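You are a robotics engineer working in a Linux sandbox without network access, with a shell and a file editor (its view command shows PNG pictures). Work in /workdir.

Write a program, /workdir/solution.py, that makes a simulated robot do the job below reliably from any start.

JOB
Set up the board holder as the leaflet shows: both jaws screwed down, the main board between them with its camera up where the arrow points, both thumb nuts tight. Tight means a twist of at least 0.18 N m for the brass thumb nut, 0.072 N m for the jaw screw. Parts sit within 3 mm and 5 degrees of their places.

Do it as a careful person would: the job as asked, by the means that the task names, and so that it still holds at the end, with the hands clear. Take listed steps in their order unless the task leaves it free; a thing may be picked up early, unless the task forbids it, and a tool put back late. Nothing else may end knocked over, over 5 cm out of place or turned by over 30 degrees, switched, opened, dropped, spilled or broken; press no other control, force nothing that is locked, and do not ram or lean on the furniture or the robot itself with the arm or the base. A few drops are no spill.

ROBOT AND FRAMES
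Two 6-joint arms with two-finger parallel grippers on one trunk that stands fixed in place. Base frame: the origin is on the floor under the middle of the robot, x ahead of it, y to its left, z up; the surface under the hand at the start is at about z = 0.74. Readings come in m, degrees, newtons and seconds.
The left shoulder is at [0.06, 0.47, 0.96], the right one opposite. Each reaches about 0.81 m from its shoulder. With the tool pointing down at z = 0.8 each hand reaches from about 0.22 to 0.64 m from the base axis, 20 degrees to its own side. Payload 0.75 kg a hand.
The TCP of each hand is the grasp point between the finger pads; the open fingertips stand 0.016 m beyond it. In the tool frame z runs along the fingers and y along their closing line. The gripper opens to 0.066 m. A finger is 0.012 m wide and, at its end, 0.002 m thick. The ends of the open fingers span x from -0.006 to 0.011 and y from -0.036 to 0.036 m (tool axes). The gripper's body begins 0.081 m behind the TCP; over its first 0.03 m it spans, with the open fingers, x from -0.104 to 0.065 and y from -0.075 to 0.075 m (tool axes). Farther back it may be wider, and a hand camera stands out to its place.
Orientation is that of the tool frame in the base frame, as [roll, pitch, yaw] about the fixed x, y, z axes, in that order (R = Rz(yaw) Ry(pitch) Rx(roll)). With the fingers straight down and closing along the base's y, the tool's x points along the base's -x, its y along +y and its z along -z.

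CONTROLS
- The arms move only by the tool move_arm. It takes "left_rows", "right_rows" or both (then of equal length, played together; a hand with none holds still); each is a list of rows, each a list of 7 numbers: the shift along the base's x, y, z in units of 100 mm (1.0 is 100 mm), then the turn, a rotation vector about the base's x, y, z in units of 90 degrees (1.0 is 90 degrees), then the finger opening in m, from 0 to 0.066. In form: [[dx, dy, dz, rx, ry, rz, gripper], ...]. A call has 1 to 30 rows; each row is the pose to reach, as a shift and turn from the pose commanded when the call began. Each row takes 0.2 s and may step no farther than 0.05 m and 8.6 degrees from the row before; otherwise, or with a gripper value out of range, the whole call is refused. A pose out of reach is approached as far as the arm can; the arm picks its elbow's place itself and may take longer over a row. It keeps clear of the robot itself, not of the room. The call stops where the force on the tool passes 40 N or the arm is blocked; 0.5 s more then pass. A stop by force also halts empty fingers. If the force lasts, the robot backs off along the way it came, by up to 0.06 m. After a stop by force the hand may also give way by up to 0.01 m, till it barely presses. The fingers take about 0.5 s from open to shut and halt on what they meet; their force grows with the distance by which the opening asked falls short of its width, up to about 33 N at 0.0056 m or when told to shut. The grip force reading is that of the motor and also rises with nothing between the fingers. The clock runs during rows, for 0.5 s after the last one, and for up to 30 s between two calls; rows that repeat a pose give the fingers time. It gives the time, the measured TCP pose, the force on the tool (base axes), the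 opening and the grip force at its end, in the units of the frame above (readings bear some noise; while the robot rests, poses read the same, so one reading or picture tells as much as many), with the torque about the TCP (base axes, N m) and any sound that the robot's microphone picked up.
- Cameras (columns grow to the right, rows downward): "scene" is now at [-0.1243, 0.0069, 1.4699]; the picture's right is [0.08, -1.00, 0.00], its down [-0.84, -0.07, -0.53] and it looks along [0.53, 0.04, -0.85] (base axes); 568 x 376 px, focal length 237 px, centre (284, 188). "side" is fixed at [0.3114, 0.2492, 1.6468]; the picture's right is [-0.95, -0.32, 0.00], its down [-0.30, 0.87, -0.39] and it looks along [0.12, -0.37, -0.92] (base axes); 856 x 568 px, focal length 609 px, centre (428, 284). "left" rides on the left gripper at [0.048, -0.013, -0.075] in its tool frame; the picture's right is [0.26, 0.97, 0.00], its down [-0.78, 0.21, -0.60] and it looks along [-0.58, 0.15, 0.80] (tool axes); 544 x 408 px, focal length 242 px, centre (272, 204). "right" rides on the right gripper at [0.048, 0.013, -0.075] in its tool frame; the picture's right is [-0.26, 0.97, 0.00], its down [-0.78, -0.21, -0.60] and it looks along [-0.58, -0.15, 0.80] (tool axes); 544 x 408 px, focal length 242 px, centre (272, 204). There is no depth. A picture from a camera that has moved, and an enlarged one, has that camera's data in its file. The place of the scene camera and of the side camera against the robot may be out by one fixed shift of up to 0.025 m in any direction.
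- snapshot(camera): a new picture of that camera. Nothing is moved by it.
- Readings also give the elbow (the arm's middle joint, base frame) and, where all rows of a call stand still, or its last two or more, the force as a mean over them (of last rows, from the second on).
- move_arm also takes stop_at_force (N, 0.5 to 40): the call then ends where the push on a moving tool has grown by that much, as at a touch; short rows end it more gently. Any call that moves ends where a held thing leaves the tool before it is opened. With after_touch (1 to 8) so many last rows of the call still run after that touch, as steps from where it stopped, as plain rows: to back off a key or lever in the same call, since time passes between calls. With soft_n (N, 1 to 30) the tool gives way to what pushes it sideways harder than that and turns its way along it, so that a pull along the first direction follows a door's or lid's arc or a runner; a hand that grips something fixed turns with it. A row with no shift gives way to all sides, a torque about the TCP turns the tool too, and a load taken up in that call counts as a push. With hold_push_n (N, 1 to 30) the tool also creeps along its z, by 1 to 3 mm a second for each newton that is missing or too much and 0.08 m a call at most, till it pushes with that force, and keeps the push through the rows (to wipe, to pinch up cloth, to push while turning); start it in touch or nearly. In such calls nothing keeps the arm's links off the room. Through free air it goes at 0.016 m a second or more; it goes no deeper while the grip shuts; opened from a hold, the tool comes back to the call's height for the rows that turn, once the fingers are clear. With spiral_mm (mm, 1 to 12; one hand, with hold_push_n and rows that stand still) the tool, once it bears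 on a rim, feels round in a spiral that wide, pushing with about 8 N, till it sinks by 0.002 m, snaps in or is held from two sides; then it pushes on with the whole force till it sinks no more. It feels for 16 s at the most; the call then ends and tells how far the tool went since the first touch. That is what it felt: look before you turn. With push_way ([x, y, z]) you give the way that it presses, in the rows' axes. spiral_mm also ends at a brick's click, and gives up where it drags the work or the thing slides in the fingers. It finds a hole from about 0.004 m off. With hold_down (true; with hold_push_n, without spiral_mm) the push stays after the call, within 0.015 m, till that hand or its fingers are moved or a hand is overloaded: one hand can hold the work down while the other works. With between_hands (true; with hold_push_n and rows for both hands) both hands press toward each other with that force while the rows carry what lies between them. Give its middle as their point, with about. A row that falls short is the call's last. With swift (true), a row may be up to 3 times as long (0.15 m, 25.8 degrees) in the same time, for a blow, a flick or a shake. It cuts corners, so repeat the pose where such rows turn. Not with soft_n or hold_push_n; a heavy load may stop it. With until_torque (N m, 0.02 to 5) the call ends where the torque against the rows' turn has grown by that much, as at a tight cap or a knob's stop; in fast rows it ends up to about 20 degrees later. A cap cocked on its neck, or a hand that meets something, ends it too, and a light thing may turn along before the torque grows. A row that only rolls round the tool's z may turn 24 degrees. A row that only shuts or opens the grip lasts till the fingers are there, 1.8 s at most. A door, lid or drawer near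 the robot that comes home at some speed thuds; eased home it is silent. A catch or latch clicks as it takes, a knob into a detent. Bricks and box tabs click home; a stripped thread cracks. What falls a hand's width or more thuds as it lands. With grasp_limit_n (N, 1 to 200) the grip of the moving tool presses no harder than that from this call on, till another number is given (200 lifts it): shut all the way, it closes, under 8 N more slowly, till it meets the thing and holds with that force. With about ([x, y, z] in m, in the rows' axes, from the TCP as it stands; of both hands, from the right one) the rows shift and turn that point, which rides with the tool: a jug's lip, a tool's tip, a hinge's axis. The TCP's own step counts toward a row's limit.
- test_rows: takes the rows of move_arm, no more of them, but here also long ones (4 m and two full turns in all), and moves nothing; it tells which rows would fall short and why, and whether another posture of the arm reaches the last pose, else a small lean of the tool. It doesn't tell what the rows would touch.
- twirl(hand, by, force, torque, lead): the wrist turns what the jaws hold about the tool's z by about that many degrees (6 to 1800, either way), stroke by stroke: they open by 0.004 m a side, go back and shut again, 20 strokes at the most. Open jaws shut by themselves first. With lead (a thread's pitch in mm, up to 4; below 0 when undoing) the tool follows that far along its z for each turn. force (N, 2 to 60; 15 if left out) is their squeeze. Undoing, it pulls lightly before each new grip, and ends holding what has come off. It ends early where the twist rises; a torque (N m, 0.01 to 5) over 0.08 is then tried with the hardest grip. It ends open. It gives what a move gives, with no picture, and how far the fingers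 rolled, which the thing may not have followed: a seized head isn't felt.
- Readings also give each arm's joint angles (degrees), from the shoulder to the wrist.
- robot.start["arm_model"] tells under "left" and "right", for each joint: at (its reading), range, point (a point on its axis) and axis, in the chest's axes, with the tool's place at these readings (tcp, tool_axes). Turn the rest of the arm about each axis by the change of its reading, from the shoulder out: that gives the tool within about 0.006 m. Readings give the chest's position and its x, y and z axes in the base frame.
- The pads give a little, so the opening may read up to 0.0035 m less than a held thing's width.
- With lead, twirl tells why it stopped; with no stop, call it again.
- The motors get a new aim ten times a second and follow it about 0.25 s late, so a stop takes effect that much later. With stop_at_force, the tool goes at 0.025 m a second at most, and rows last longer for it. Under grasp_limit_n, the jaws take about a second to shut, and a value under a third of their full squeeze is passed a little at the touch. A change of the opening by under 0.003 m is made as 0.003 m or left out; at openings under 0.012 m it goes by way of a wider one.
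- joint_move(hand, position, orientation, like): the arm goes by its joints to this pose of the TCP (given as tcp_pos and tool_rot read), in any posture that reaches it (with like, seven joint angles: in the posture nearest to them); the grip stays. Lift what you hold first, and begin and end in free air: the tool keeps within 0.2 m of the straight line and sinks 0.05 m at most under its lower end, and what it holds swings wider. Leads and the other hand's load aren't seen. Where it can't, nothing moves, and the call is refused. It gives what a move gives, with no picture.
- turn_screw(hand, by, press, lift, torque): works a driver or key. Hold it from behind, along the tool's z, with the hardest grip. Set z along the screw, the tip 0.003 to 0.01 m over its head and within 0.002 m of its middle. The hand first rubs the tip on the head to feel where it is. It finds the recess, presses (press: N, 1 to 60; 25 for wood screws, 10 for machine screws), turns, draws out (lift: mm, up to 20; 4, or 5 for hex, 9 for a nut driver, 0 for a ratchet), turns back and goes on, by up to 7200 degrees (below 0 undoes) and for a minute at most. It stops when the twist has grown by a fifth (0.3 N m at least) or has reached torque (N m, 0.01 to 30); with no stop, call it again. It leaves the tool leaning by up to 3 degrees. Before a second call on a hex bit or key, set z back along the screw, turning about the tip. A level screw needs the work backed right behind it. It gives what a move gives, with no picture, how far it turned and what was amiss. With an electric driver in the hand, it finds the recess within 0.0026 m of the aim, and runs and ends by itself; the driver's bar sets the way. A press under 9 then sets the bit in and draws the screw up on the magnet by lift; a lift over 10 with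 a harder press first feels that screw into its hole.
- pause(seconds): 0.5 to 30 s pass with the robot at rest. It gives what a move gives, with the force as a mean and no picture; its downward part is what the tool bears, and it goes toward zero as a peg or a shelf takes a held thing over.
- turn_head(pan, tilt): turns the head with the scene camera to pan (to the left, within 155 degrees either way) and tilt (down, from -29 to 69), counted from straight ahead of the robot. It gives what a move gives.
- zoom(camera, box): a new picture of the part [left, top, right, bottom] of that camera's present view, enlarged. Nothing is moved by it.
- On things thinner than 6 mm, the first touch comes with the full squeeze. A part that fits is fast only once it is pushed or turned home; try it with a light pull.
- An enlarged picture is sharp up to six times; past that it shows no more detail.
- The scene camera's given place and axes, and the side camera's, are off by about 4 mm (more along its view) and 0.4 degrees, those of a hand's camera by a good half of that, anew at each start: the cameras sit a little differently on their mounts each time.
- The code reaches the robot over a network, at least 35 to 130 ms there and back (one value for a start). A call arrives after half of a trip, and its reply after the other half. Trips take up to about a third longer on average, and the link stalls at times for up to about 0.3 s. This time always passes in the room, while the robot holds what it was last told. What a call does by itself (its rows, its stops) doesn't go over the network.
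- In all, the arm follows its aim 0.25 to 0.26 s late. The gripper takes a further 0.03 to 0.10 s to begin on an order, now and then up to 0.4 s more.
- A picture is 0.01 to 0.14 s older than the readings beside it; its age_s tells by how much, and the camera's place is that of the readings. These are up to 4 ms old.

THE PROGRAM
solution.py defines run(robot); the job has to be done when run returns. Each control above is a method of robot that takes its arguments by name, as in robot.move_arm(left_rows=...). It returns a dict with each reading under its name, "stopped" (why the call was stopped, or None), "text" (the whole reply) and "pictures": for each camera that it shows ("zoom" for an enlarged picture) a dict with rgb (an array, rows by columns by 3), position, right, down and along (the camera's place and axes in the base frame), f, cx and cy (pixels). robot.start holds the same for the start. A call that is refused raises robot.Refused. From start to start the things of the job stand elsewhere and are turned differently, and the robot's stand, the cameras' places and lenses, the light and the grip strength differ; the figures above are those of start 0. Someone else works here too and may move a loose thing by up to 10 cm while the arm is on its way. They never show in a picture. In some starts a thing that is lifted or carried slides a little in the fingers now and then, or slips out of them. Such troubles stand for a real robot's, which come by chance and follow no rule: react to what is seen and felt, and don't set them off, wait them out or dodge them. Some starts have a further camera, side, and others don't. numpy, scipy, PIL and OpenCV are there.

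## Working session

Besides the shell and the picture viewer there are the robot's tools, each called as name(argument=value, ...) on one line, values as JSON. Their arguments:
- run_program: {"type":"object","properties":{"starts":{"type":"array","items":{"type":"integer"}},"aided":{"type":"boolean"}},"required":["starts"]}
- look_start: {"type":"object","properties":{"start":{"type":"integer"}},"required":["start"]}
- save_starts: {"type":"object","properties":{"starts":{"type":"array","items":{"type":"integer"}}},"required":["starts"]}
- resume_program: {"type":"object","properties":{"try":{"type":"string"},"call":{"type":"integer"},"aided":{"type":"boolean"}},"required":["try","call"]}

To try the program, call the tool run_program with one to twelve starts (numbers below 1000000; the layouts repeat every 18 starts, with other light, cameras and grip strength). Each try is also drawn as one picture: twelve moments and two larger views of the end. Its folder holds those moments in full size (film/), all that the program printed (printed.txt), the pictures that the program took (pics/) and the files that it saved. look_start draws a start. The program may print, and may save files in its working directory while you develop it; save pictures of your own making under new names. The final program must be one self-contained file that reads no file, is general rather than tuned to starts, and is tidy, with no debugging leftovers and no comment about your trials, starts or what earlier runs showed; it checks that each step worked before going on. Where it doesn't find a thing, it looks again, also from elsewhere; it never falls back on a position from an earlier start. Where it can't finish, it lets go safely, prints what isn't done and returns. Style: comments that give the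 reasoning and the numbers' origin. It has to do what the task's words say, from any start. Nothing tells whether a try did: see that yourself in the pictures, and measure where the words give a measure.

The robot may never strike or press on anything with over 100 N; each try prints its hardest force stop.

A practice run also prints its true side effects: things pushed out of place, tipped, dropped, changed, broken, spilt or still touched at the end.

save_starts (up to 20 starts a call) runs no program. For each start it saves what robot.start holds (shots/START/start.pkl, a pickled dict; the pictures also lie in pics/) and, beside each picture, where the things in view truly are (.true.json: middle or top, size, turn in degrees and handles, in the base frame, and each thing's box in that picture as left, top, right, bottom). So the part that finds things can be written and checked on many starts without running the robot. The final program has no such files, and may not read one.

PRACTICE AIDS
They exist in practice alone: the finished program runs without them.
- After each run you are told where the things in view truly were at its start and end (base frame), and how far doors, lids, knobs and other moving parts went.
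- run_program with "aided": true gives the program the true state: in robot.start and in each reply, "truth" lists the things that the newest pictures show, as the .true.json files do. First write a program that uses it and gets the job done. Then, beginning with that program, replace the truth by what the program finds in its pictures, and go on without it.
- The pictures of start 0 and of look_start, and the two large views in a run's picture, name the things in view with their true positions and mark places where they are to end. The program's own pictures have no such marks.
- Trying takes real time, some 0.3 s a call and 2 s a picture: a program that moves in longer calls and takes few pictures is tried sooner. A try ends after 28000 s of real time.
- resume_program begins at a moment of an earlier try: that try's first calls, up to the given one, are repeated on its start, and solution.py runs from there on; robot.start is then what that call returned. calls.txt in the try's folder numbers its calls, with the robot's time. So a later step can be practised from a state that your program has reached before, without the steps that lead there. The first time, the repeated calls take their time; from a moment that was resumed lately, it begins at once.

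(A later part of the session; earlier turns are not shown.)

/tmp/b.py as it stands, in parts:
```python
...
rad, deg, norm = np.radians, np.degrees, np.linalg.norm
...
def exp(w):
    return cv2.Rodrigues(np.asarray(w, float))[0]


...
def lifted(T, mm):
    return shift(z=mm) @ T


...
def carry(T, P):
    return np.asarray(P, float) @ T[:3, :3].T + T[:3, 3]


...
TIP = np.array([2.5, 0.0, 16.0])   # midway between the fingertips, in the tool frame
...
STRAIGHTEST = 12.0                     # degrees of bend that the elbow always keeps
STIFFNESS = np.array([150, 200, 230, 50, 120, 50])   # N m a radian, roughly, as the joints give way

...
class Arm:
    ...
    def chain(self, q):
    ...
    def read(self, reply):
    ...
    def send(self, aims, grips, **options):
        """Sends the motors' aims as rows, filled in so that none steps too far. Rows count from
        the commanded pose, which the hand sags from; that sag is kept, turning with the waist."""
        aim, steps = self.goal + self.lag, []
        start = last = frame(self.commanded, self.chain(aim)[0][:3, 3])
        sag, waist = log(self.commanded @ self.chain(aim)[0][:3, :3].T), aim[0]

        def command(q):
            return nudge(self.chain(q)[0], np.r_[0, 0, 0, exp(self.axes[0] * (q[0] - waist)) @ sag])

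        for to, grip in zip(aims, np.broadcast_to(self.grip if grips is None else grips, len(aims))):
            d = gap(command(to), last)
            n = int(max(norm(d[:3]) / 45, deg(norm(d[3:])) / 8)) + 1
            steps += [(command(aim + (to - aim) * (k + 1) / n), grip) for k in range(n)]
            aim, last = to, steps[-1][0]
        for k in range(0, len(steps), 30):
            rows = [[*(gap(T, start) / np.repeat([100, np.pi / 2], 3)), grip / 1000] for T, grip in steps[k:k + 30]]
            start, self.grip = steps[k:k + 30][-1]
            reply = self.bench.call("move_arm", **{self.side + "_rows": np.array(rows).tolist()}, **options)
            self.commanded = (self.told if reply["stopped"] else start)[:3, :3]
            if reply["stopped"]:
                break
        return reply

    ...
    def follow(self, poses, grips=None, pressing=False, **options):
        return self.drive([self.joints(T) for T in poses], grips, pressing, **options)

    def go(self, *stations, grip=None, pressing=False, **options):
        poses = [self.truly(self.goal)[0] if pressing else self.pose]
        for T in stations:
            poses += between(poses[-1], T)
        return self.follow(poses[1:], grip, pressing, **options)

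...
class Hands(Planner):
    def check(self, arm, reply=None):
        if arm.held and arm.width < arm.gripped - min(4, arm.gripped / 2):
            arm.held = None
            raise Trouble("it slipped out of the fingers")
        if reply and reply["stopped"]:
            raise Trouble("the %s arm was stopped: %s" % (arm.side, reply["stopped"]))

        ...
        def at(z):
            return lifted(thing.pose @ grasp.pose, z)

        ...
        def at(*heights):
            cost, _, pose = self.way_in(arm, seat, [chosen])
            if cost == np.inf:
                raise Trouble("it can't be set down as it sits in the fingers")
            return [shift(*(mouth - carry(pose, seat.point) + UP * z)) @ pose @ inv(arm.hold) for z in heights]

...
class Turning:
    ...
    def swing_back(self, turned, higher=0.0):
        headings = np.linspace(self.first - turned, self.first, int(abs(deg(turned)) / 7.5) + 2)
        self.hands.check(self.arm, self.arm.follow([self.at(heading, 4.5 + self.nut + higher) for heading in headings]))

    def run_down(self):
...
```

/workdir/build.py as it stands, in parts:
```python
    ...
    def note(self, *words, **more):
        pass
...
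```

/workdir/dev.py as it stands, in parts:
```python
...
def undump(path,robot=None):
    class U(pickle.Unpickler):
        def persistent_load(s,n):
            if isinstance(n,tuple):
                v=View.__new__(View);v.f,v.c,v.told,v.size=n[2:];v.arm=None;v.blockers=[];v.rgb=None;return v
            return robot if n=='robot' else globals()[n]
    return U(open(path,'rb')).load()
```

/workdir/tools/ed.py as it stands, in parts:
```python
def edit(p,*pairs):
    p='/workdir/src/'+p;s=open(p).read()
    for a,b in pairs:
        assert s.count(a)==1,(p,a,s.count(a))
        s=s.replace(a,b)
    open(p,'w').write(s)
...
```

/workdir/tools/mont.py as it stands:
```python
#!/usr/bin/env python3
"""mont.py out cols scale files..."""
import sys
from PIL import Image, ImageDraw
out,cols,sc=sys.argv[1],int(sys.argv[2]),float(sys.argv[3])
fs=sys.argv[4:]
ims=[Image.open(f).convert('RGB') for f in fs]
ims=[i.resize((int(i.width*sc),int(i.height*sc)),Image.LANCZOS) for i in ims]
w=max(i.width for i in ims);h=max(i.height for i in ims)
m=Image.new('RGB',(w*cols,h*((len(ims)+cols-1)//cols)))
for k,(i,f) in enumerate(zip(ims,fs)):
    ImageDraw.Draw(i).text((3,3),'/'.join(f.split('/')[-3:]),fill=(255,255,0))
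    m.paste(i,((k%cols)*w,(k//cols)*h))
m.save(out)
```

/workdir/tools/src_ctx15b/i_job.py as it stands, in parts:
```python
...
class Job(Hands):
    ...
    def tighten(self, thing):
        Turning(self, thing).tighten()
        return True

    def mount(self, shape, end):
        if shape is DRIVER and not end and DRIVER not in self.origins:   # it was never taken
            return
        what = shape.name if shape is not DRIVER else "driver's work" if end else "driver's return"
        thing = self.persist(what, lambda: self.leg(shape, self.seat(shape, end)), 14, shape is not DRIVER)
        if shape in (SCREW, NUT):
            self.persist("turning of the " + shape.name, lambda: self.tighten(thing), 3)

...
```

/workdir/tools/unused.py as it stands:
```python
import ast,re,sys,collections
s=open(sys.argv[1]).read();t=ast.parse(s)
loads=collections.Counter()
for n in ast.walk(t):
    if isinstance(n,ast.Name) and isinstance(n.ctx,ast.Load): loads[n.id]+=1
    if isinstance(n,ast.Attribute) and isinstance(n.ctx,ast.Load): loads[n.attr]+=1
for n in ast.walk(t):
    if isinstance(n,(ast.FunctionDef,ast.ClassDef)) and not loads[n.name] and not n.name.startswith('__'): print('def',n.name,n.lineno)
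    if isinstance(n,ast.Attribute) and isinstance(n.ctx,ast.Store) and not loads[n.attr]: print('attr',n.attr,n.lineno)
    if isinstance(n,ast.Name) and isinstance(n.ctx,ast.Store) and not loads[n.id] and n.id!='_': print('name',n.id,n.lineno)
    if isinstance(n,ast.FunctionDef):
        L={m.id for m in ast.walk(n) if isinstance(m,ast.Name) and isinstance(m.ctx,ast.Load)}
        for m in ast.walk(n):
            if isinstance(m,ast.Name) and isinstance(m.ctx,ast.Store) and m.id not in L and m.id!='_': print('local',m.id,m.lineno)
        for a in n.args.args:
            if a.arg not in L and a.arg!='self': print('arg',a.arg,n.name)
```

```bash
cd /workdir && python - <<'E'
import json,numpy as np
np.set_printoptions(precision=1,suppress=True,linewidth=200)
for run,a,b in (('141_start148',1706,1742),('141_start150',1604,1636)):
    print(run)
    for l in open('runs/%s/moves.txt'%run):
        m=json.loads(l)
        if a<=m[0]<=b and (m[0]%2==0 or m[4]>1 or m[3]): print(m[0],m[4],'q',np.array(m[11]),'g-q',np.array(m[9])-m[11],'lag',np.array(m[10]),'F',np.array(m[-1]))
E
```

```text
141_start148
1706 1 q [ 30.7  49.9  62.2   0.3  66.7 144.5] g-q [ 0.1 -0.1  0.2 -0.4 -0.3  0.5] lag [ 0.2 -1.1  0.4 -0.1 -0.1  0.1] F [ 4.7  1.9 -4.6]
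1708 26 q [ 31.4  48.8  64.4  -0.2  62.1 -27.3] g-q [-0.1  2.8 -5.6 -0.3  6.6  0.3] lag [ 0.2 -1.1  0.4 -0.1 -0.1 -0.1] F [14.3  9.2 -5.2]
1710 1 q [ 31.4  49.4  64.8  -0.5  62.  -26.9] g-q [-0.   2.4 -6.1 -0.4  6.6  0. ] lag [ 0.2  1.1  0.4 -0.1 -0.1  0.1] F [-10.3  -6.5   2. ]
1712 1 q [ 31.2  47.   69.6  -0.2  55.9 -27.1] g-q [ 0.   0.1 -0.3 -0.   0.4 -0.1] lag [ 0. -1.  0. -0. -0.  0.] F [ 5.5  3.3 -4.7]
1714 1 q [ 31.4  51.8  59.8  -0.8  66.9 -19.7] g-q [-0.1  0.4 -1.   0.3  1.1 -0.3] lag [ 0.2  1.1 -0.4 -0.1  0.1  0.1] F [-13.4  -8.9   4.4]
1716 1 q [31.4 52.2 59.2 -1.2 67.6 -5.2] g-q [-0.2  0.1 -0.6  0.6  0.5 -0.5] lag [-0.2  1.1 -0.4 -0.1  0.1  0.1] F [-14.8  -8.    4.4]
1718 1 q [31.3 52.4 58.7 -1.1 68.1  9.3] g-q [-0.3 -0.1 -0.1  0.8  0.  -0.7] lag [-0.2  1.1 -0.4  0.1  0.1  0.1] F [-6.  -4.   4.2]
1720 1 q [31.4 52.5 58.6 -1.5 68.3 24.1] g-q [-0.5 -0.2  0.2  1.2 -0.2 -1.3] lag [-0.2  1.1  0.4  0.1  0.1  0.1] F [-10.3  -5.4   5.2]
1722 1 q [31.4 52.5 58.5 -1.6 68.6 38.2] g-q [-0.6 -0.4  0.5  1.4 -0.7 -1.1] lag [-0.2 -1.1  0.4  0.1 -0.1  0.1] F [-7.2 -3.6 -6.4]
1724 1 q [31.4 52.5 58.4 -1.8 68.7 52.7] g-q [-0.7 -0.6  1.   1.7 -1.1 -1.3] lag [-0.2 -1.1  0.4  0.1 -0.1  0.1] F [ 8.1  5.6 -2.3]
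1726 1 q [31.4 52.8 57.9 -1.9 69.5 67.2] g-q [-0.8 -1.1  2.   1.9 -2.2 -1.5] lag [-0.2 -1.1  0.4  0.1 -0.1  0.1] F [ 8.6  6.8 -2.4]
1728 1 q [31.4 52.8 57.7 -1.9 69.8 81.4] g-q [-0.8 -1.4  2.6  1.9 -2.9 -1.4] lag [-0.2 -1.1  0.4  0.1 -0.1  0.1] F [-10.2  -5.9  -7.3]
1730 1 q [31.3 52.8 57.8 -1.7 69.9 95.7] g-q [-0.7 -1.6  3.1  1.7 -3.3 -1.3] lag [-0.2 -1.1  0.4  0.1 -0.1  0.1] F [ 1.1  0.3 -5.7]
1732 1 q [ 31.3  52.8  57.9  -1.5  70.  109.9] g-q [-0.7 -1.9  3.5  1.5 -3.8 -1.1] lag [-0.2 -1.1  0.4  0.1 -0.1  0.1] F [-0.2  0.6 -5.4]
1734 1 q [ 31.2  52.9  57.6  -1.3  70.6 124. ] g-q [-0.5 -2.2  4.4  1.3 -4.7 -0.7] lag [ 0.2 -1.1  0.4  0.1 -0.1  0.1] F [ 5.1  2.3 -3.7]
1736 1 q [ 31.2  52.9  57.6  -1.   70.8 138.5] g-q [-0.4 -2.4  4.8  1.  -5.2 -0.7] lag [ 0.2 -1.1  0.4  0.1 -0.1  0.1] F [ 9.2  4.5 -4. ]
1738 1 q [ 31.   52.9  57.6  -0.6  70.8 152.2] g-q [-0.2 -2.5  5.1  0.4 -5.4  0.1] lag [ 0.2 -1.1  0.4 -0.1 -0.1  0.1] F [18.1 10.9 -0.3]
1741 25 q [28.9 51.2 61.7 -2.7 60.9 21.5] g-q [0. 0. 0. 0. 0. 0.] lag [ 0. -0.  0. -0. -0. -0.] F [-8.4 -5.7  0.2]
141_start150
1604 1 q [48.4 57.5 48.7  2.1 73.8 50.7] g-q [ 0.1  0.5 -1.1 -1.   0.6  1. ] lag [-0.2 -1.1  0.4  0.1 -0.1  0.1] F [ -9.  -10.2  -9.1]
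1606 1 q [48.5 57.4 48.9  1.9 73.7 65.2] g-q [ 0.   0.3 -0.7 -0.8  0.3  0.8] lag [-0.2 -1.1  0.4  0.1 -0.1  0.1] F [-4.7 -5.1 -6.5]
1608 1 q [48.6 57.2 49.1  1.7 73.5 79.7] g-q [-0.1  0.1 -0.3 -0.6  0.2  0.7] lag [-0.2 -1.1  0.4  0.1 -0.1  0.1] F [ 1.2  2.7 -5.5]
1610 1 q [48.6 57.2 49.3  1.6 73.4 94.1] g-q [-0.1 -0.1  0.1 -0.5 -0.1  0.7] lag [-0.2 -1.1  0.4  0.1 -0.1  0.1] F [-1.1  0.3 -8.8]
1612 1 q [ 48.7  57.1  49.4   1.4  73.4 108.7] g-q [-0.1 -0.3  0.6 -0.3 -0.4  0.5] lag [ 0.2 -1.1  0.4  0.1 -0.1  0.1] F [13.6 16.6 -5.3]
1614 1 q [ 48.7  57.1  49.5   1.4  73.2 123.1] g-q [-0.1 -0.5  1.  -0.4 -0.5  0.6] lag [ 0.2 -1.1  0.4 -0.1 -0.1  0.1] F [17.  19.7 -4.7]
1616 1 q [ 48.8  56.8  50.1   1.   72.6 137.8] g-q [-0.1 -0.4  0.8 -0.1 -0.2  0.4] lag [ 0.2 -1.1  0.4 -0.1 -0.1  0.1] F [18.1 20.6 -6.7]
1620 25 q [ 45.6  58.2  46.3   1.   75.9 -35.1] g-q [ 3.5 -0.3  0.2 -0.2 -0.1  1. ] lag [ 0.2 -1.1  0.4 -0.1 -0.1 -0.1] F [22.1 12.5 -3.9]
1622 1 q [ 45.4  58.1  46.5   1.7  75.9 -36. ] g-q [ 3.7 -0.2 -0.   0.7 -0.2  1.5] lag [ 0.2 -1.1  0.4  0.1 -0.1 -0.1] F [16.1  5.8 -4.8]
1624 1 q [ 45.   57.9  46.8   3.3  76.  -36.8] g-q [ 4.  -0.  -0.3  0.7 -0.4  2. ] lag [ 0.2 -1.1  0.4  0.1 -0.1 -0.1] F [ 5.1 -6.7 -4.9]
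1626 1 q [ 44.4  58.3  46.3   4.8  76.5 -37.8] g-q [ 4.6 -0.3  0.2  0.7 -1.   2.5] lag [ 0.2  1.1  0.4  0.1 -0.1 -0.1] F [ -2.6 -17.9  12.9]
1628 1 q [ 44.1  58.5  46.2   5.8  76.6 -38.3] g-q [ 5.  -0.4  0.3  1.4 -1.2  2.6] lag [ 0.2  1.1  0.4  0.1 -0.1 -0.1] F [  4.7 -12.4  13.6]
1630 1 q [ 43.6  58.5  46.3   7.3  76.6 -39. ] g-q [ 5.5 -0.4  0.2  1.5 -1.3  2.9] lag [ 0.2  1.1  0.4  0.1 -0.1 -0.1] F [  2.5 -15.9  13.5]
1632 1 q [ 43.1  58.5  46.6   8.8  76.4 -39.3] g-q [ 6.  -0.3 -0.1  1.7 -1.2  2.9] lag [ 0.2  1.1  0.4  0.1 -0.1 -0.1] F [  5.7 -15.   11. ]
```

```bash
cd /workdir && cat > tools/rollerr.py <<'E'
exec(open('/workdir/dev.py').read())
for run in sorted(sum([glob.glob('runs/%s_*'%r) for r in sys.argv[1:]],[])):
    job=undump(sorted(glob.glob(run+'/ck*_mount.pkl'))[0])[0];A={a.side:a for a in job.arms}
    out={'left':[[]],'right':[[]]};far=0
    for l in open(run+'/moves.txt'):
        m=json.loads(l);a=A[m[1]]
        if m[3]: out[m[1]].append([]);continue
        q0,g,q=rad(m[6]),rad(m[9]),rad(m[11])
        if not m[2] and abs(g[5]-q0[5])>rad(140) and abs(g[0]-q0[0])<rad(5):
            d=gap(a.chain(g)[0],a.chain(q)[0]);out[m[1]][-1].append(deg(norm(d[3:5])));far+=norm(d[:2])>5
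    print(run[5:],far,' '.join(s[0]+':'+' > '.join('%.1f/%d'%(np.median(v),len(v)) if v else '-' for v in out[s]) for s in out))
E
python tools/rollerr.py 125 126 141
```

```text
125_start131 0 l:- > 2.3/1 r:- > -
125_start132 1 l:0.6/4 > 3.4/9 > 2.8/18 r:1.1/32
125_start133 0 l:- r:0.7/20 > 3.3/3
125_start134 0 l:2.7/2 r:0.5/31
125_start135 0 l:0.9/3 r:0.7/43
125_start137 0 l:0.5/1 r:0.8/2
126_start136 0 l:0.8/2 r:- > 2.5/16 > - > 2.6/15
126_start138 0 l:1.0/1 r:0.8/16 > - > 2.1/14
126_start139 0 l:- > 2.4/1 r:-
126_start140 0 l:0.8/2 r:0.4/29
126_start141 0 l:- r:1.1/2
126_start142 0 l:0.5/18 > 2.2/16 r:-
141_start147 0 l:1.0/3 > 2.8/1 r:2.0/1
141_start148 0 l:- r:0.8/16 > 3.6/13 > 2.1/3
141_start149 1 l:1.3/2 r:1.1/1
141_start150 1 l:0.6/6 > 2.2/10 > 3.2/18 r:1.2/26
141_start151 2 l:- > - > - r:- > 2.4/12 > - > 3.8/1
141_start152 0 l:- r:0.8/17 > 2.3/14
```

```bash
cd /workdir && cat > /tmp/e.py <<'E'
exec(open('/workdir/dev.py').read())
for run in sorted(sum([glob.glob('runs/%s_*'%r) for r in sys.argv[1:]],[])):
    job=undump(sorted(glob.glob(run+'/ck*_mount.pkl'))[0])[0];A={a.side:a for a in job.arms}
    log_=open(run+'/log.txt').read().split('\n')
    out={'left':[],'right':[]}
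    for l in open(run+'/moves.txt'):
        m=json.loads(l);a=A[m[1]]
        q0,g,q=rad(m[6]),rad(m[9]),rad(m[11])
        if m[3]: out[m[1]].append((m[0],q,[],[]));continue
        if out[m[1]] and not m[2] and abs(g[5]-q0[5])>rad(100) and abs(g[0]-q0[0])<rad(5):
            G=a.chain(g)[0][:3,:3];out[m[1]][-1][2].append(G-a.chain(q0)[0][:3,:3]);out[m[1]][-1][3].append(log(a.chain(q)[0][:3,:3]@G.T))
    for s in out:
        a=A[s]
        for c,q,M,y in out[s]:
            if len(M)<3: continue
            e=np.linalg.lstsq(np.vstack(M+[np.eye(3)*.7]),np.r_[np.concatenate(y),0,0,0],rcond=None)[0]
            W=exp(a.axes[0]*q[0]);eb=W.T@a.chain(q)[0][:3,:3]@e
            why=[l for l in log_ if l.startswith('c%d STOP'%c)]
            print(run[5:],s[0],c,len(M),deg(eb).round(1),'torque' if not why else 'force' if 'force' in why[0] else 'left')
    for f in sorted(glob.glob(run+'/ck*_put.pkl'),key=lambda s:int(s.split('ck')[-1].split('_')[0]))[:1]:
        for a in undump(f)[0].arms:
            aim=a.goal+a.lag
            if a.held and run[-1] in '12': print('     sag',a.side,deg(exp(a.axes[0]*aim[0]).T@log(a.commanded@a.chain(aim)[0][:3,:3].T)).round(1),deg(exp(a.axes[0]*aim[0]).T@log(a.commanded@a.told[:3,:3].T)).round(1))
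E
python /tmp/e.py 125 126 141
```

```text
     sag left [-0.3 -1.4  0.1] [-0.5 -3.2 -0. ]
125_start132 l 505 9 [ 0.4 -1.6 -0. ] force
125_start132 l 626 18 [-0.2 -1.4  0.3] left
     sag left [-0.4 -1.   0.1] [-0.3 -2.4  0. ]
125_start133 r 1889 4 [-0.1 -1.5  0.1] torque
126_start136 r 164 16 [-0.2 -1.2 -0.1] left
126_start136 r 1138 15 [-0.1 -1.3 -0.4] left
126_start138 r 1512 15 [-0. -1. -0.] left
     sag left [-0.1 -1.6  0. ] [-0.2 -3.7  0.3]
126_start142 l 1125 16 [ 0.1 -1.1  0.1] left
     sag left [-0.  -1.5  0. ] [-0.2 -3.   0.1]
141_start148 r 778 13 [ 0.1 -1.7 -0.2] left
141_start148 r 1741 3 [-0.1 -1.1  0. ] force
141_start150 l 678 10 [-0.  -1.1 -0. ] force
141_start150 l 746 18 [-0.1 -1.6  0.3] left
141_start151 r 464 14 [-0.  -1.2 -0. ] left
     sag left [ 0.2 -2.   0.2] [-0.  -2.6  0.1]
141_start152 r 1118 15 [-0.3 -1.1 -0.1] left
     sag left [ 0.  -1.7  0.2] [-0.1 -2.3 -0.2]
```

```bash
cd /workdir && python - <<'E'
exec(open('tools/ed.py').read())
edit('d_arm.py',("""            self.commanded = (self.told if reply["stopped"] else start)[:3, :3]
            if reply["stopped"]:
                break
""","""            self.commanded = start[:3, :3]
            if reply["stopped"]:   # rows now count from where it stopped, and the hand has drooped since
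                self.commanded = exp(exp(self.axes[0] * self.q[0]) @ -DROOP) @ self.told[:3, :3]
                break
"""),("""STIFFNESS = ""","""DROOP = rad([0, 1.3, 0])               # how far a hand at rest pitches under its own weight
STIFFNESS = """))
edit('h_hands.py',("""        headings = np.linspace(self.first - turned, self.first, int(abs(deg(turned)) / 7.5) + 2)
        self.hands.check(self.arm, self.arm.follow([self.at(heading, 4.5 + self.nut + higher) for heading in headings]))
""","""        arm, first = self.arm, self.first
        headings = np.linspace(first - turned, first, int(abs(deg(turned)) / 7.5) + 2)
        self.hands.check(arm, arm.follow([self.at(heading, 4.5 + self.nut + higher) for heading in headings]))
        # Farther off than the open fingers' clearance, one of them has caught on something.
        if norm((carry(arm.pose, TIP) - carry(self.at(first), TIP))[:2]) > (self.opening - self.width) / 2:
            self.hands.note("caught finger")
            self.hands.check(arm, arm.go(lifted(arm.pose, 14), self.at(first, 18), self.at(first, 7)))
"""))
E
python build.py /tmp/b.py; awk 'length>120' /tmp/b.py; cat solution.py
```

```text
2355 lines
exec(open('/workdir/hook.py').read())
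```

run_program(starts=[153,154,155,156,158,165])

```text
start 153: the program ran to its end; ended at 2116 s after 1726 calls; force stops 0; side effects: none; picture: runs/142_start153/film.png
truly, at the start (base frame, m): blue holder jaw middle [0.476, 0.139, 0.748], turned -98.0 degrees; blue holder jaw middle [0.39, -0.258, 0.748], turned -4.0 degrees; green main board middle [0.266, 0.039, 0.742], turned -93.0 degrees; jaw screw middle [0.32, 0.155, 0.755], turned -90.0 degrees; jaw screw middle [0.32, 0.119, 0.755], turned -90.0 degrees; brass thumb nut middle [0.235, -0.176, 0.746], turned -57.0 degrees; brass thumb nut middle [0.239, -0.251, 0.746], turned -27.0 degrees; stubby screwdriver middle [0.227, 0.18, 0.756], turned -79.0 degrees; leaflet middle [0.614, -0.174, 0.873], turned -93.0 degrees
truly, at the end (base frame, m): blue holder jaw middle [0.385, -0.009, 0.762], turned 90.0 degrees; blue holder jaw middle [0.385, -0.147, 0.762], turned -91.0 degrees; green main board middle [0.385, -0.078, 0.768], turned -90.0 degrees; jaw screw middle [0.385, 0.01, 0.759], turned -73.0 degrees; jaw screw middle [0.385, -0.166, 0.759], turned 81.0 degrees; brass thumb nut middle [0.385, -0.018, 0.773], turned 69.0 degrees; brass thumb nut middle [0.385, -0.137, 0.773], turned 13.0 degrees; stubby screwdriver middle [0.227, 0.181, 0.756], turned -81.0 degrees; leaflet middle [0.614, -0.174, 0.873], turned -93.0 degrees; yellow screwdriver middle [0.268, -0.785, 0.81], turned 137.0 degrees; key row one to three middle [0.385, 0.772, 0.754], turned -90.0 degrees
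A screw is tight, at 0.35 N m.
A screw is tight, at 0.37 N m.
The board: it slipped out of the fingers.
A thumb nut is tight, at 0.37 N m.
A thumb nut is tight, at 0.52 N m.

start 154: the program ran to its end; ended at 2260 s after 1745 calls; force stops 0; side effects: none; picture: runs/142_start154/film.png
truly, at the start (base frame, m): blue holder jaw middle [0.469, 0.178, 0.748], turned -173.0 degrees; blue holder jaw middle [0.293, -0.136, 0.748], turned 95.0 degrees; green main board middle [0.268, -0.024, 0.753], turned -103.0 degrees; jaw screw middle [0.37, 0.205, 0.755], turned -90.0 degrees; jaw screw middle [0.37, 0.169, 0.755], turned -90.0 degrees; brass thumb nut middle [0.437, -0.201, 0.746], turned 12.0 degrees; brass thumb nut middle [0.365, -0.284, 0.746], turned -54.0 degrees; stubby screwdriver middle [0.3, 0.132, 0.756], turned -91.0 degrees; leaflet middle [0.649, -0.019, 0.873], turned -82.0 degrees
truly, at the end (base frame, m): blue holder jaw middle [0.435, 0.041, 0.762], turned 91.0 degrees; blue holder jaw middle [0.435, -0.097, 0.762], turned -90.0 degrees; green main board middle [0.435, -0.029, 0.768], turned -90.0 degrees; jaw screw middle [0.435, -0.116, 0.759], turned 117.0 degrees; jaw screw middle [0.435, 0.06, 0.759], turned -156.0 degrees; brass thumb nut middle [0.435, 0.032, 0.773], turned 136.0 degrees; brass thumb nut middle [0.435, -0.088, 0.773], turned -29.0 degrees; stubby screwdriver middle [0.299, 0.135, 0.756], turned -91.0 degrees; yellow screwdriver middle [0.317, -0.735, 0.81], turned 137.0 degrees
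The jaw: it isn't where it was.
A screw is tight, at 0.34 N m.
A screw is tight, at 0.45 N m.
The thumb nut: it isn't where it was.
A thumb nut is tight, at 0.42 N m.
A thumb nut is tight, at 0.40 N m.

start 155: the program ran to its end; ended at 3128 s after 2799 calls; force stops 0; side effects: none; picture: runs/142_start155/film.png
truly, at the start (base frame, m): blue holder jaw middle [0.588, 0.125, 0.748], turned -94.0 degrees; blue holder jaw middle [0.637, -0.33, 0.748], turned -6.0 degrees; green main board middle [0.41, -0.015, 0.748], turned -108.0 degrees; jaw screw middle [0.504, 0.086, 0.743], turned -147.0 degrees; jaw screw middle [0.52, 0.119, 0.755], turned -90.0 degrees; brass thumb nut middle [0.531, -0.25, 0.746], turned -55.0 degrees; brass thumb nut middle [0.467, -0.237, 0.746], turned -107.0 degrees; stubby screwdriver middle [0.438, 0.161, 0.756], turned -67.0 degrees
truly, at the end (base frame, m): blue holder jaw middle [0.585, -0.008, 0.762], turned 90.0 degrees; blue holder jaw middle [0.585, -0.147, 0.762], turned -91.0 degrees; green main board middle [0.585, -0.078, 0.768], turned -90.0 degrees; jaw screw middle [0.585, -0.165, 0.759], turned 122.0 degrees; brass thumb nut middle [0.585, -0.137, 0.773], turned 58.0 degrees; brass thumb nut middle [0.585, -0.018, 0.773], turned 83.0 degrees; stubby screwdriver middle [0.437, 0.162, 0.756], turned -67.0 degrees; yellow screwdriver middle [0.468, -0.785, 0.81], turned 137.0 degrees
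A screw is tight, at 0.37 N m.
A screw is tight, at 0.38 N m.
A thumb nut is tight, at 0.36 N m.
A thumb nut is tight, at 0.42 N m.

start 156: the program ran to its end; ended at 2706 s after 2230 calls; force stops 0; side effects: none; picture: runs/142_start156/film.png
truly, at the start (base frame, m): blue holder jaw middle [0.602, 0.032, 0.748], turned 60.0 degrees; blue holder jaw middle [0.588, -0.264, 0.748], turned 55.0 degrees; green main board middle [0.353, -0.037, 0.75], turned -89.0 degrees; jaw screw middle [0.42, 0.155, 0.755], turned -90.0 degrees; jaw screw middle [0.42, 0.119, 0.755], turned -90.0 degrees; brass thumb nut middle [0.312, -0.225, 0.746], turned -120.0 degrees; brass thumb nut middle [0.465, -0.354, 0.746], turned -108.0 degrees; stubby screwdriver middle [0.318, 0.113, 0.756], turned -69.0 degrees
truly, at the end (base frame, m): blue holder jaw middle [0.485, -0.008, 0.762], turned 90.0 degrees; blue holder jaw middle [0.485, -0.147, 0.762], turned -90.0 degrees; green main board middle [0.486, -0.078, 0.768], turned -90.0 degrees; jaw screw middle [0.485, -0.166, 0.759], turned 172.0 degrees; brass thumb nut middle [0.485, -0.018, 0.773], turned 24.0 degrees; brass thumb nut middle [0.485, -0.138, 0.773], turned -90.0 degrees; stubby screwdriver middle [0.32, 0.118, 0.756], turned -70.0 degrees; yellow screwdriver middle [0.367, -0.785, 0.81], turned 137.0 degrees
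A screw is tight, at 0.41 N m.
A screw is tight, at 0.27 N m.
A thumb nut is tight, at 0.30 N m.
The turning of the thumb nut: the right arm was stopped: stopped in row 1 (right hand): the held thing left the tool; the commanded pose is now the measured one.
A thumb nut is tight, at 0.36 N m.

start 158: the program ran to its end; ended at 3153 s after 2494 calls; force stops 1, the hardest at 40 N; side effects: none; picture: runs/142_start158/film.png
truly, at the start (base frame, m): blue holder jaw middle [0.542, 0.156, 0.748], turned 21.0 degrees; blue holder jaw middle [0.546, -0.291, 0.748], turned -19.0 degrees; green main board middle [0.385, -0.151, 0.748], turned -89.0 degrees; jaw screw middle [0.47, 0.155, 0.755], turned -90.0 degrees; jaw screw middle [0.453, 0.043, 0.743], turned 9.0 degrees; brass thumb nut middle [0.467, -0.215, 0.746], turned -99.0 degrees; brass thumb nut middle [0.562, -0.373, 0.746], turned -98.0 degrees; stubby screwdriver middle [0.374, 0.051, 0.756], turned -69.0 degrees; leaflet middle [0.721, -0.089, 0.873], turned -90.0 degrees
truly, at the end (base frame, m): blue holder jaw middle [0.535, -0.009, 0.762], turned 90.0 degrees; blue holder jaw middle [0.535, -0.147, 0.762], turned -90.0 degrees; green main board middle [0.535, -0.078, 0.768], turned -90.0 degrees; jaw screw middle [0.535, -0.165, 0.759], turned 32.0 degrees; jaw screw middle [0.535, 0.011, 0.759], turned 51.0 degrees; brass thumb nut middle [0.535, -0.018, 0.773], turned 37.0 degrees; brass thumb nut middle [0.535, -0.137, 0.773], turned -29.0 degrees; stubby screwdriver middle [0.373, 0.05, 0.756], turned -69.0 degrees; yellow screwdriver middle [0.418, -0.785, 0.81], turned 137.0 degrees
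The screw: the left arm was stopped: stopped in row 1 (left hand): the force on the tool passed its limit at 40 N (the readings are from after the stop); the commanded pose is now the measured one.
A screw is tight, at 0.37 N m.
A screw is tight, at 0.36 N m.
The driver's return: it isn't where it was.
A thumb nut is tight, at 0.38 N m.
A thumb nut is tight, at 0.38 N m.

start 165: the program ran to its end; ended at 2614 s after 2198 calls; force stops 0; side effects: none; picture: runs/142_start165/film.png
truly, at the start (base frame, m): blue holder jaw middle [0.68, 0.22, 0.748], turned -173.0 degrees; blue holder jaw middle [0.567, -0.173, 0.748], turned 8.0 degrees; green main board middle [0.34, 0.035, 0.742], turned -87.0 degrees; jaw screw middle [0.47, 0.255, 0.755], turned -90.0 degrees; jaw screw middle [0.47, 0.219, 0.755], turned -90.0 degrees; brass thumb nut middle [0.384, -0.058, 0.746], turned 87.0 degrees; brass thumb nut middle [0.331, -0.143, 0.746], turned -77.0 degrees; stubby screwdriver middle [0.359, 0.158, 0.756], turned -71.0 degrees
truly, at the end (base frame, m): blue holder jaw middle [0.535, 0.091, 0.762], turned 91.0 degrees; blue holder jaw middle [0.535, -0.047, 0.762], turned -90.0 degrees; green main board middle [0.535, 0.022, 0.768], turned -90.0 degrees; jaw screw middle [0.535, -0.066, 0.759], turned 10.0 degrees; jaw screw middle [0.535, 0.11, 0.759], turned 155.0 degrees; brass thumb nut middle [0.535, 0.082, 0.773], turned 45.0 degrees; brass thumb nut middle [0.535, -0.038, 0.773], turned 109.0 degrees; stubby screwdriver middle [0.361, 0.159, 0.756], turned -72.0 degrees; yellow screwdriver middle [0.417, -0.685, 0.81], turned 137.0 degrees
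A screw is tight, at 0.39 N m.
A screw is tight, at 0.38 N m.
A thumb nut is tight, at 0.34 N m.
A thumb nut is tight, at 0.40 N m.
```

```bash
cd /workdir; python tools/rollerr.py 142; for s in 156 158; do echo == $s; grep -n -B9 -A3 "STOP" runs/142_start$s/log.txt | cut -c1-130 | head -60; done; grep -c "caught finger" runs/142_*/log.txt | tr '\n' ' '; ls runs/142_start155/film
```

```text
142_start153 0 l:0.7/1 r:0.8/16 > 0.5/28
142_start154 0 l:0.7/1 > 0.2/1 r:0.3/30
142_start155 0 l:0.3/1 > - r:1.0/2
142_start156 0 l:- r:0.6/32 > 0.3/2
142_start158 0 l:0.7/1 > 0.7/1 r:0.8/34
142_start165 0 l:0.7/3 r:0.9/1
== 156
1271-c2027   step False [-0.9 -0.0] 1.62
1272-c2053 twist 0.16
1273-c2053 stroke True 178.81 [-1.4 1.4 -1.0] 26.20 0.15 False
1274-c2057   step False [-1.3 -0.5] 5.66
1275-c2058   step False [-0.82 -0.03] 4.85
1276-c2059   step False [-0.82 -0.03] 3.35
1277-c2060   step False [-0.63 0.34] 1.55
1278-c2073 twist 0.29
1279-c2073 stroke True 72.75 [-1.9 0.8 -0.9] 24.70 0.02 torque
1280:c2075 STOP stopped in row 1 (right hand): the held thing left the tool; the commanded pose is now the measured one
1281-c2075 !! tighten the right arm was stopped: stopped in row 1 (right hand): the held thing left the tool; the commanded pose i
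1282-c2079 == tighten thumb nut t=2541/2500
1283-c2079 sweep 1.87 right [0.0 200.0 30.0]
--
1287-c2089 gauge 0.95 [0.34 0.05 -0.78 -0.10 0.49 -0.00] #117
1288-c2113 idle [0.00 -0.02 0.01 0.00 0.05 0.03 0.00 0.06 0.03 0.03 -0.07 0.06 0.06 0.04 -0.02 -0.02 0.03 0.05 0.01 0.02 0.02 0.01
1289-c2115   step False [-1.4 -1.2] 11.32
1290-c2116   step False [-1.7 -2.0] 4.46
1291-c2117   step False [0.15 -0.56] 4.31
1292-c2118   step False [0.44 -0.09] 3.53
1293-c2119   step False [0.16 -0.31] 2.23
1294-c2132 twist 0.29
1295-c2132 stroke True 87.60 [0.64 0.16 -0.04] 25.50 0.06 torque
1296:c2133 STOP stopped in row 1 (right hand): the held thing left the tool; the commanded pose is now the measured one
1297-c2137   step False [-3.7 -4.0] 16.13
1298-c2138   step False [-2.7 -3.9] 11.01
1299-c2139   step False [-2.4 -1.8] 7.89
--
1304-c2144   step False [-0.59 0.32] 1.99
1305-c2145   step False [-0.38 0.29] 1.59
1306-c2146   step False [-0.34 0.20] 1.09
1307-c2160 twist 0.30
1308-c2160 stroke True 78.10 [0.1 0.8 -1.1] 25.80 0.42 torque
1309-c2164   step False [-2.7 0.3] 4.57
1310-c2165   step True [-2.5 -0.9] 1.30
1311-c2175 twist 0.25
1312-c2175 stroke True 65.57 [1.3 0.3 -0.4] 24.30 0.03 torque
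1313:c2176 STOP stopped in row 1 (right hand): the held thing left the tool; the commanded pose is now the measured one
1314-c2180   step False [-3.3 -2.4] 16.75
1315-c2181   step False [-3.1 -3.0] 11.05
1316-c2182   step False [-0.8 -1.1] 9.00
== 158
478-c695 caught? [-0.9 1.3 -2.6]
479-c696   step False [-0.9 1.3] -2.60
480-c697   step False [0.4 0.9] -3.81
481-c698   step False [0.02 0.86] -4.86
482-c699   step False [-0.09 0.76] -5.16
483-c700   step False [-0.6 0.9] -7.85
484-c701   step False [-0.60 0.85] -7.86
485-c702   step False [-1.1 -0.7] -7.82
486-c703   step False [-1.0 -0.5] -8.62
487:c704 STOP stopped in row 1 (left hand): the force on the tool passed its limit at 40 N (the readings are from after the stop);
488-c704 !! put the left arm was stopped: stopped in row 1 (left hand): the force on the tool passed its limit at 40 N (the readin
489-c705 == put left [309.1 160.0 742.5] t=911/988
490-c711   step False [-2.8 2.1] 5.83
runs/142_start153/log.txt:0 runs/142_start154/log.txt:0 runs/142_start155/log.txt:1 runs/142_start156/log.txt:0 runs/142_start158/log.txt:0 runs/142_start165/log.txt:0 00_0s.png
01_96s.png
02_184s.png
03_407s.png
04_694s.png
05_882s.png
06_1340s.png
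07_1696s.png
08_1900s.png
09_2292s.png
10_2664s.png
11_3128s.png
```

View /workdir/runs/142_start156/film.png

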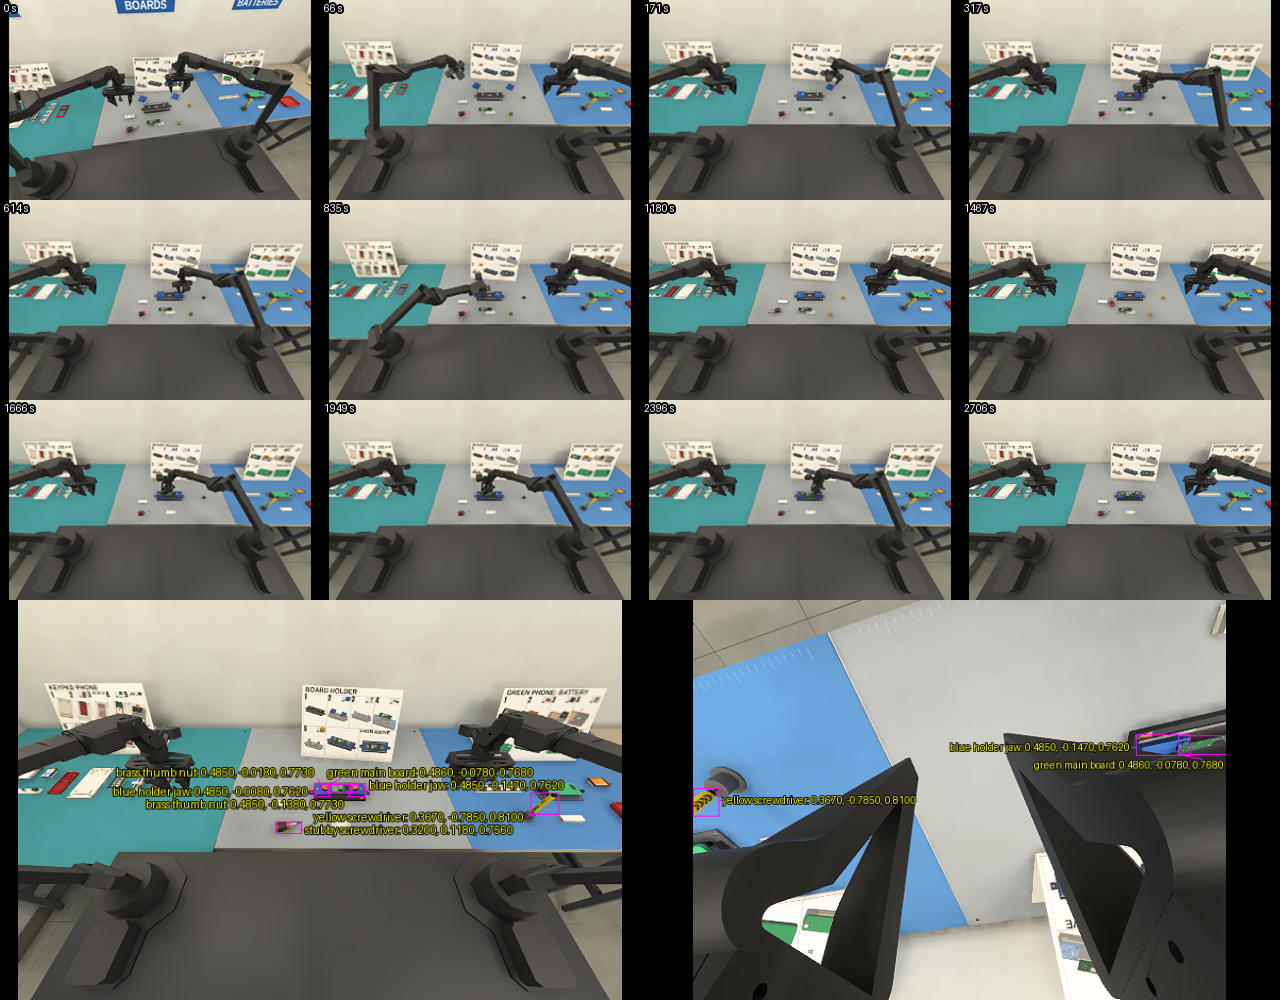

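```bash
cd /workdir && rm -f /tmp/a.png; python - <<'E'
import glob,os,subprocess
fs=[]
for r in ('142_start155','142_start156','128_start146'):
    ps=sorted(glob.glob('runs/%s/pics/*.png'%r),key=lambda p:int(os.path.basename(p).split('_')[0]))
    sc=[i for i,p in enumerate(ps) if p.endswith('scene.png')][-1]
    fs.append(ps[sc+1])
    hand=[p for p in ps[:sc] if p.endswith(('left.png','right.png'))][-1]
    fs.append(hand)
subprocess.run(['python','tools/mont.py','/tmp/a.png','2','1.0']+fs)
E
```

```text
(no output)
```

View /tmp/a.png

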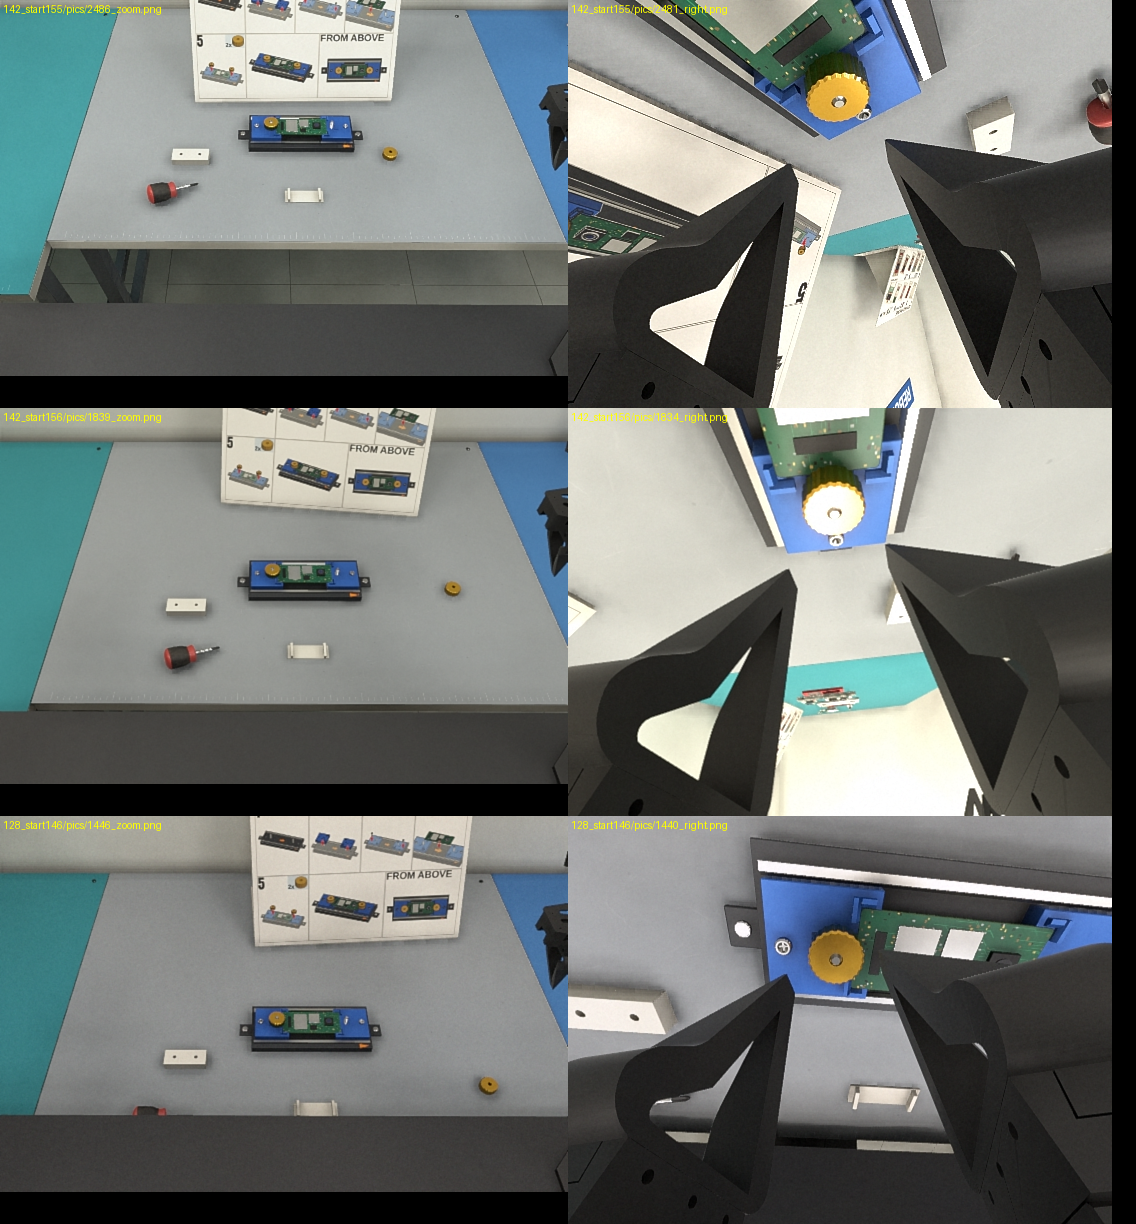

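```bash
cd /workdir && python - <<'E'
exec(open('tools/ed.py').read())
edit('i_job.py',("lambda: self.tighten(thing), 3)","lambda: self.tighten(thing), 5)"))
E
rm -rf tools/src_ctx16; cp -r src tools/src_ctx16; python build.py solution.py; awk 'length>120' solution.py; python tools/unused.py solution.py; grep -nE "note\(|#dbg|open\(|truth|/workdir|start [0-9]" solution.py; python -m pyflakes solution.py 2>&1 | head -5; python -c "import ast;ast.parse(open('solution.py').read());print('parses')"
```

```text
2355 lines
python3.13: No module named pyflakes
parses
```

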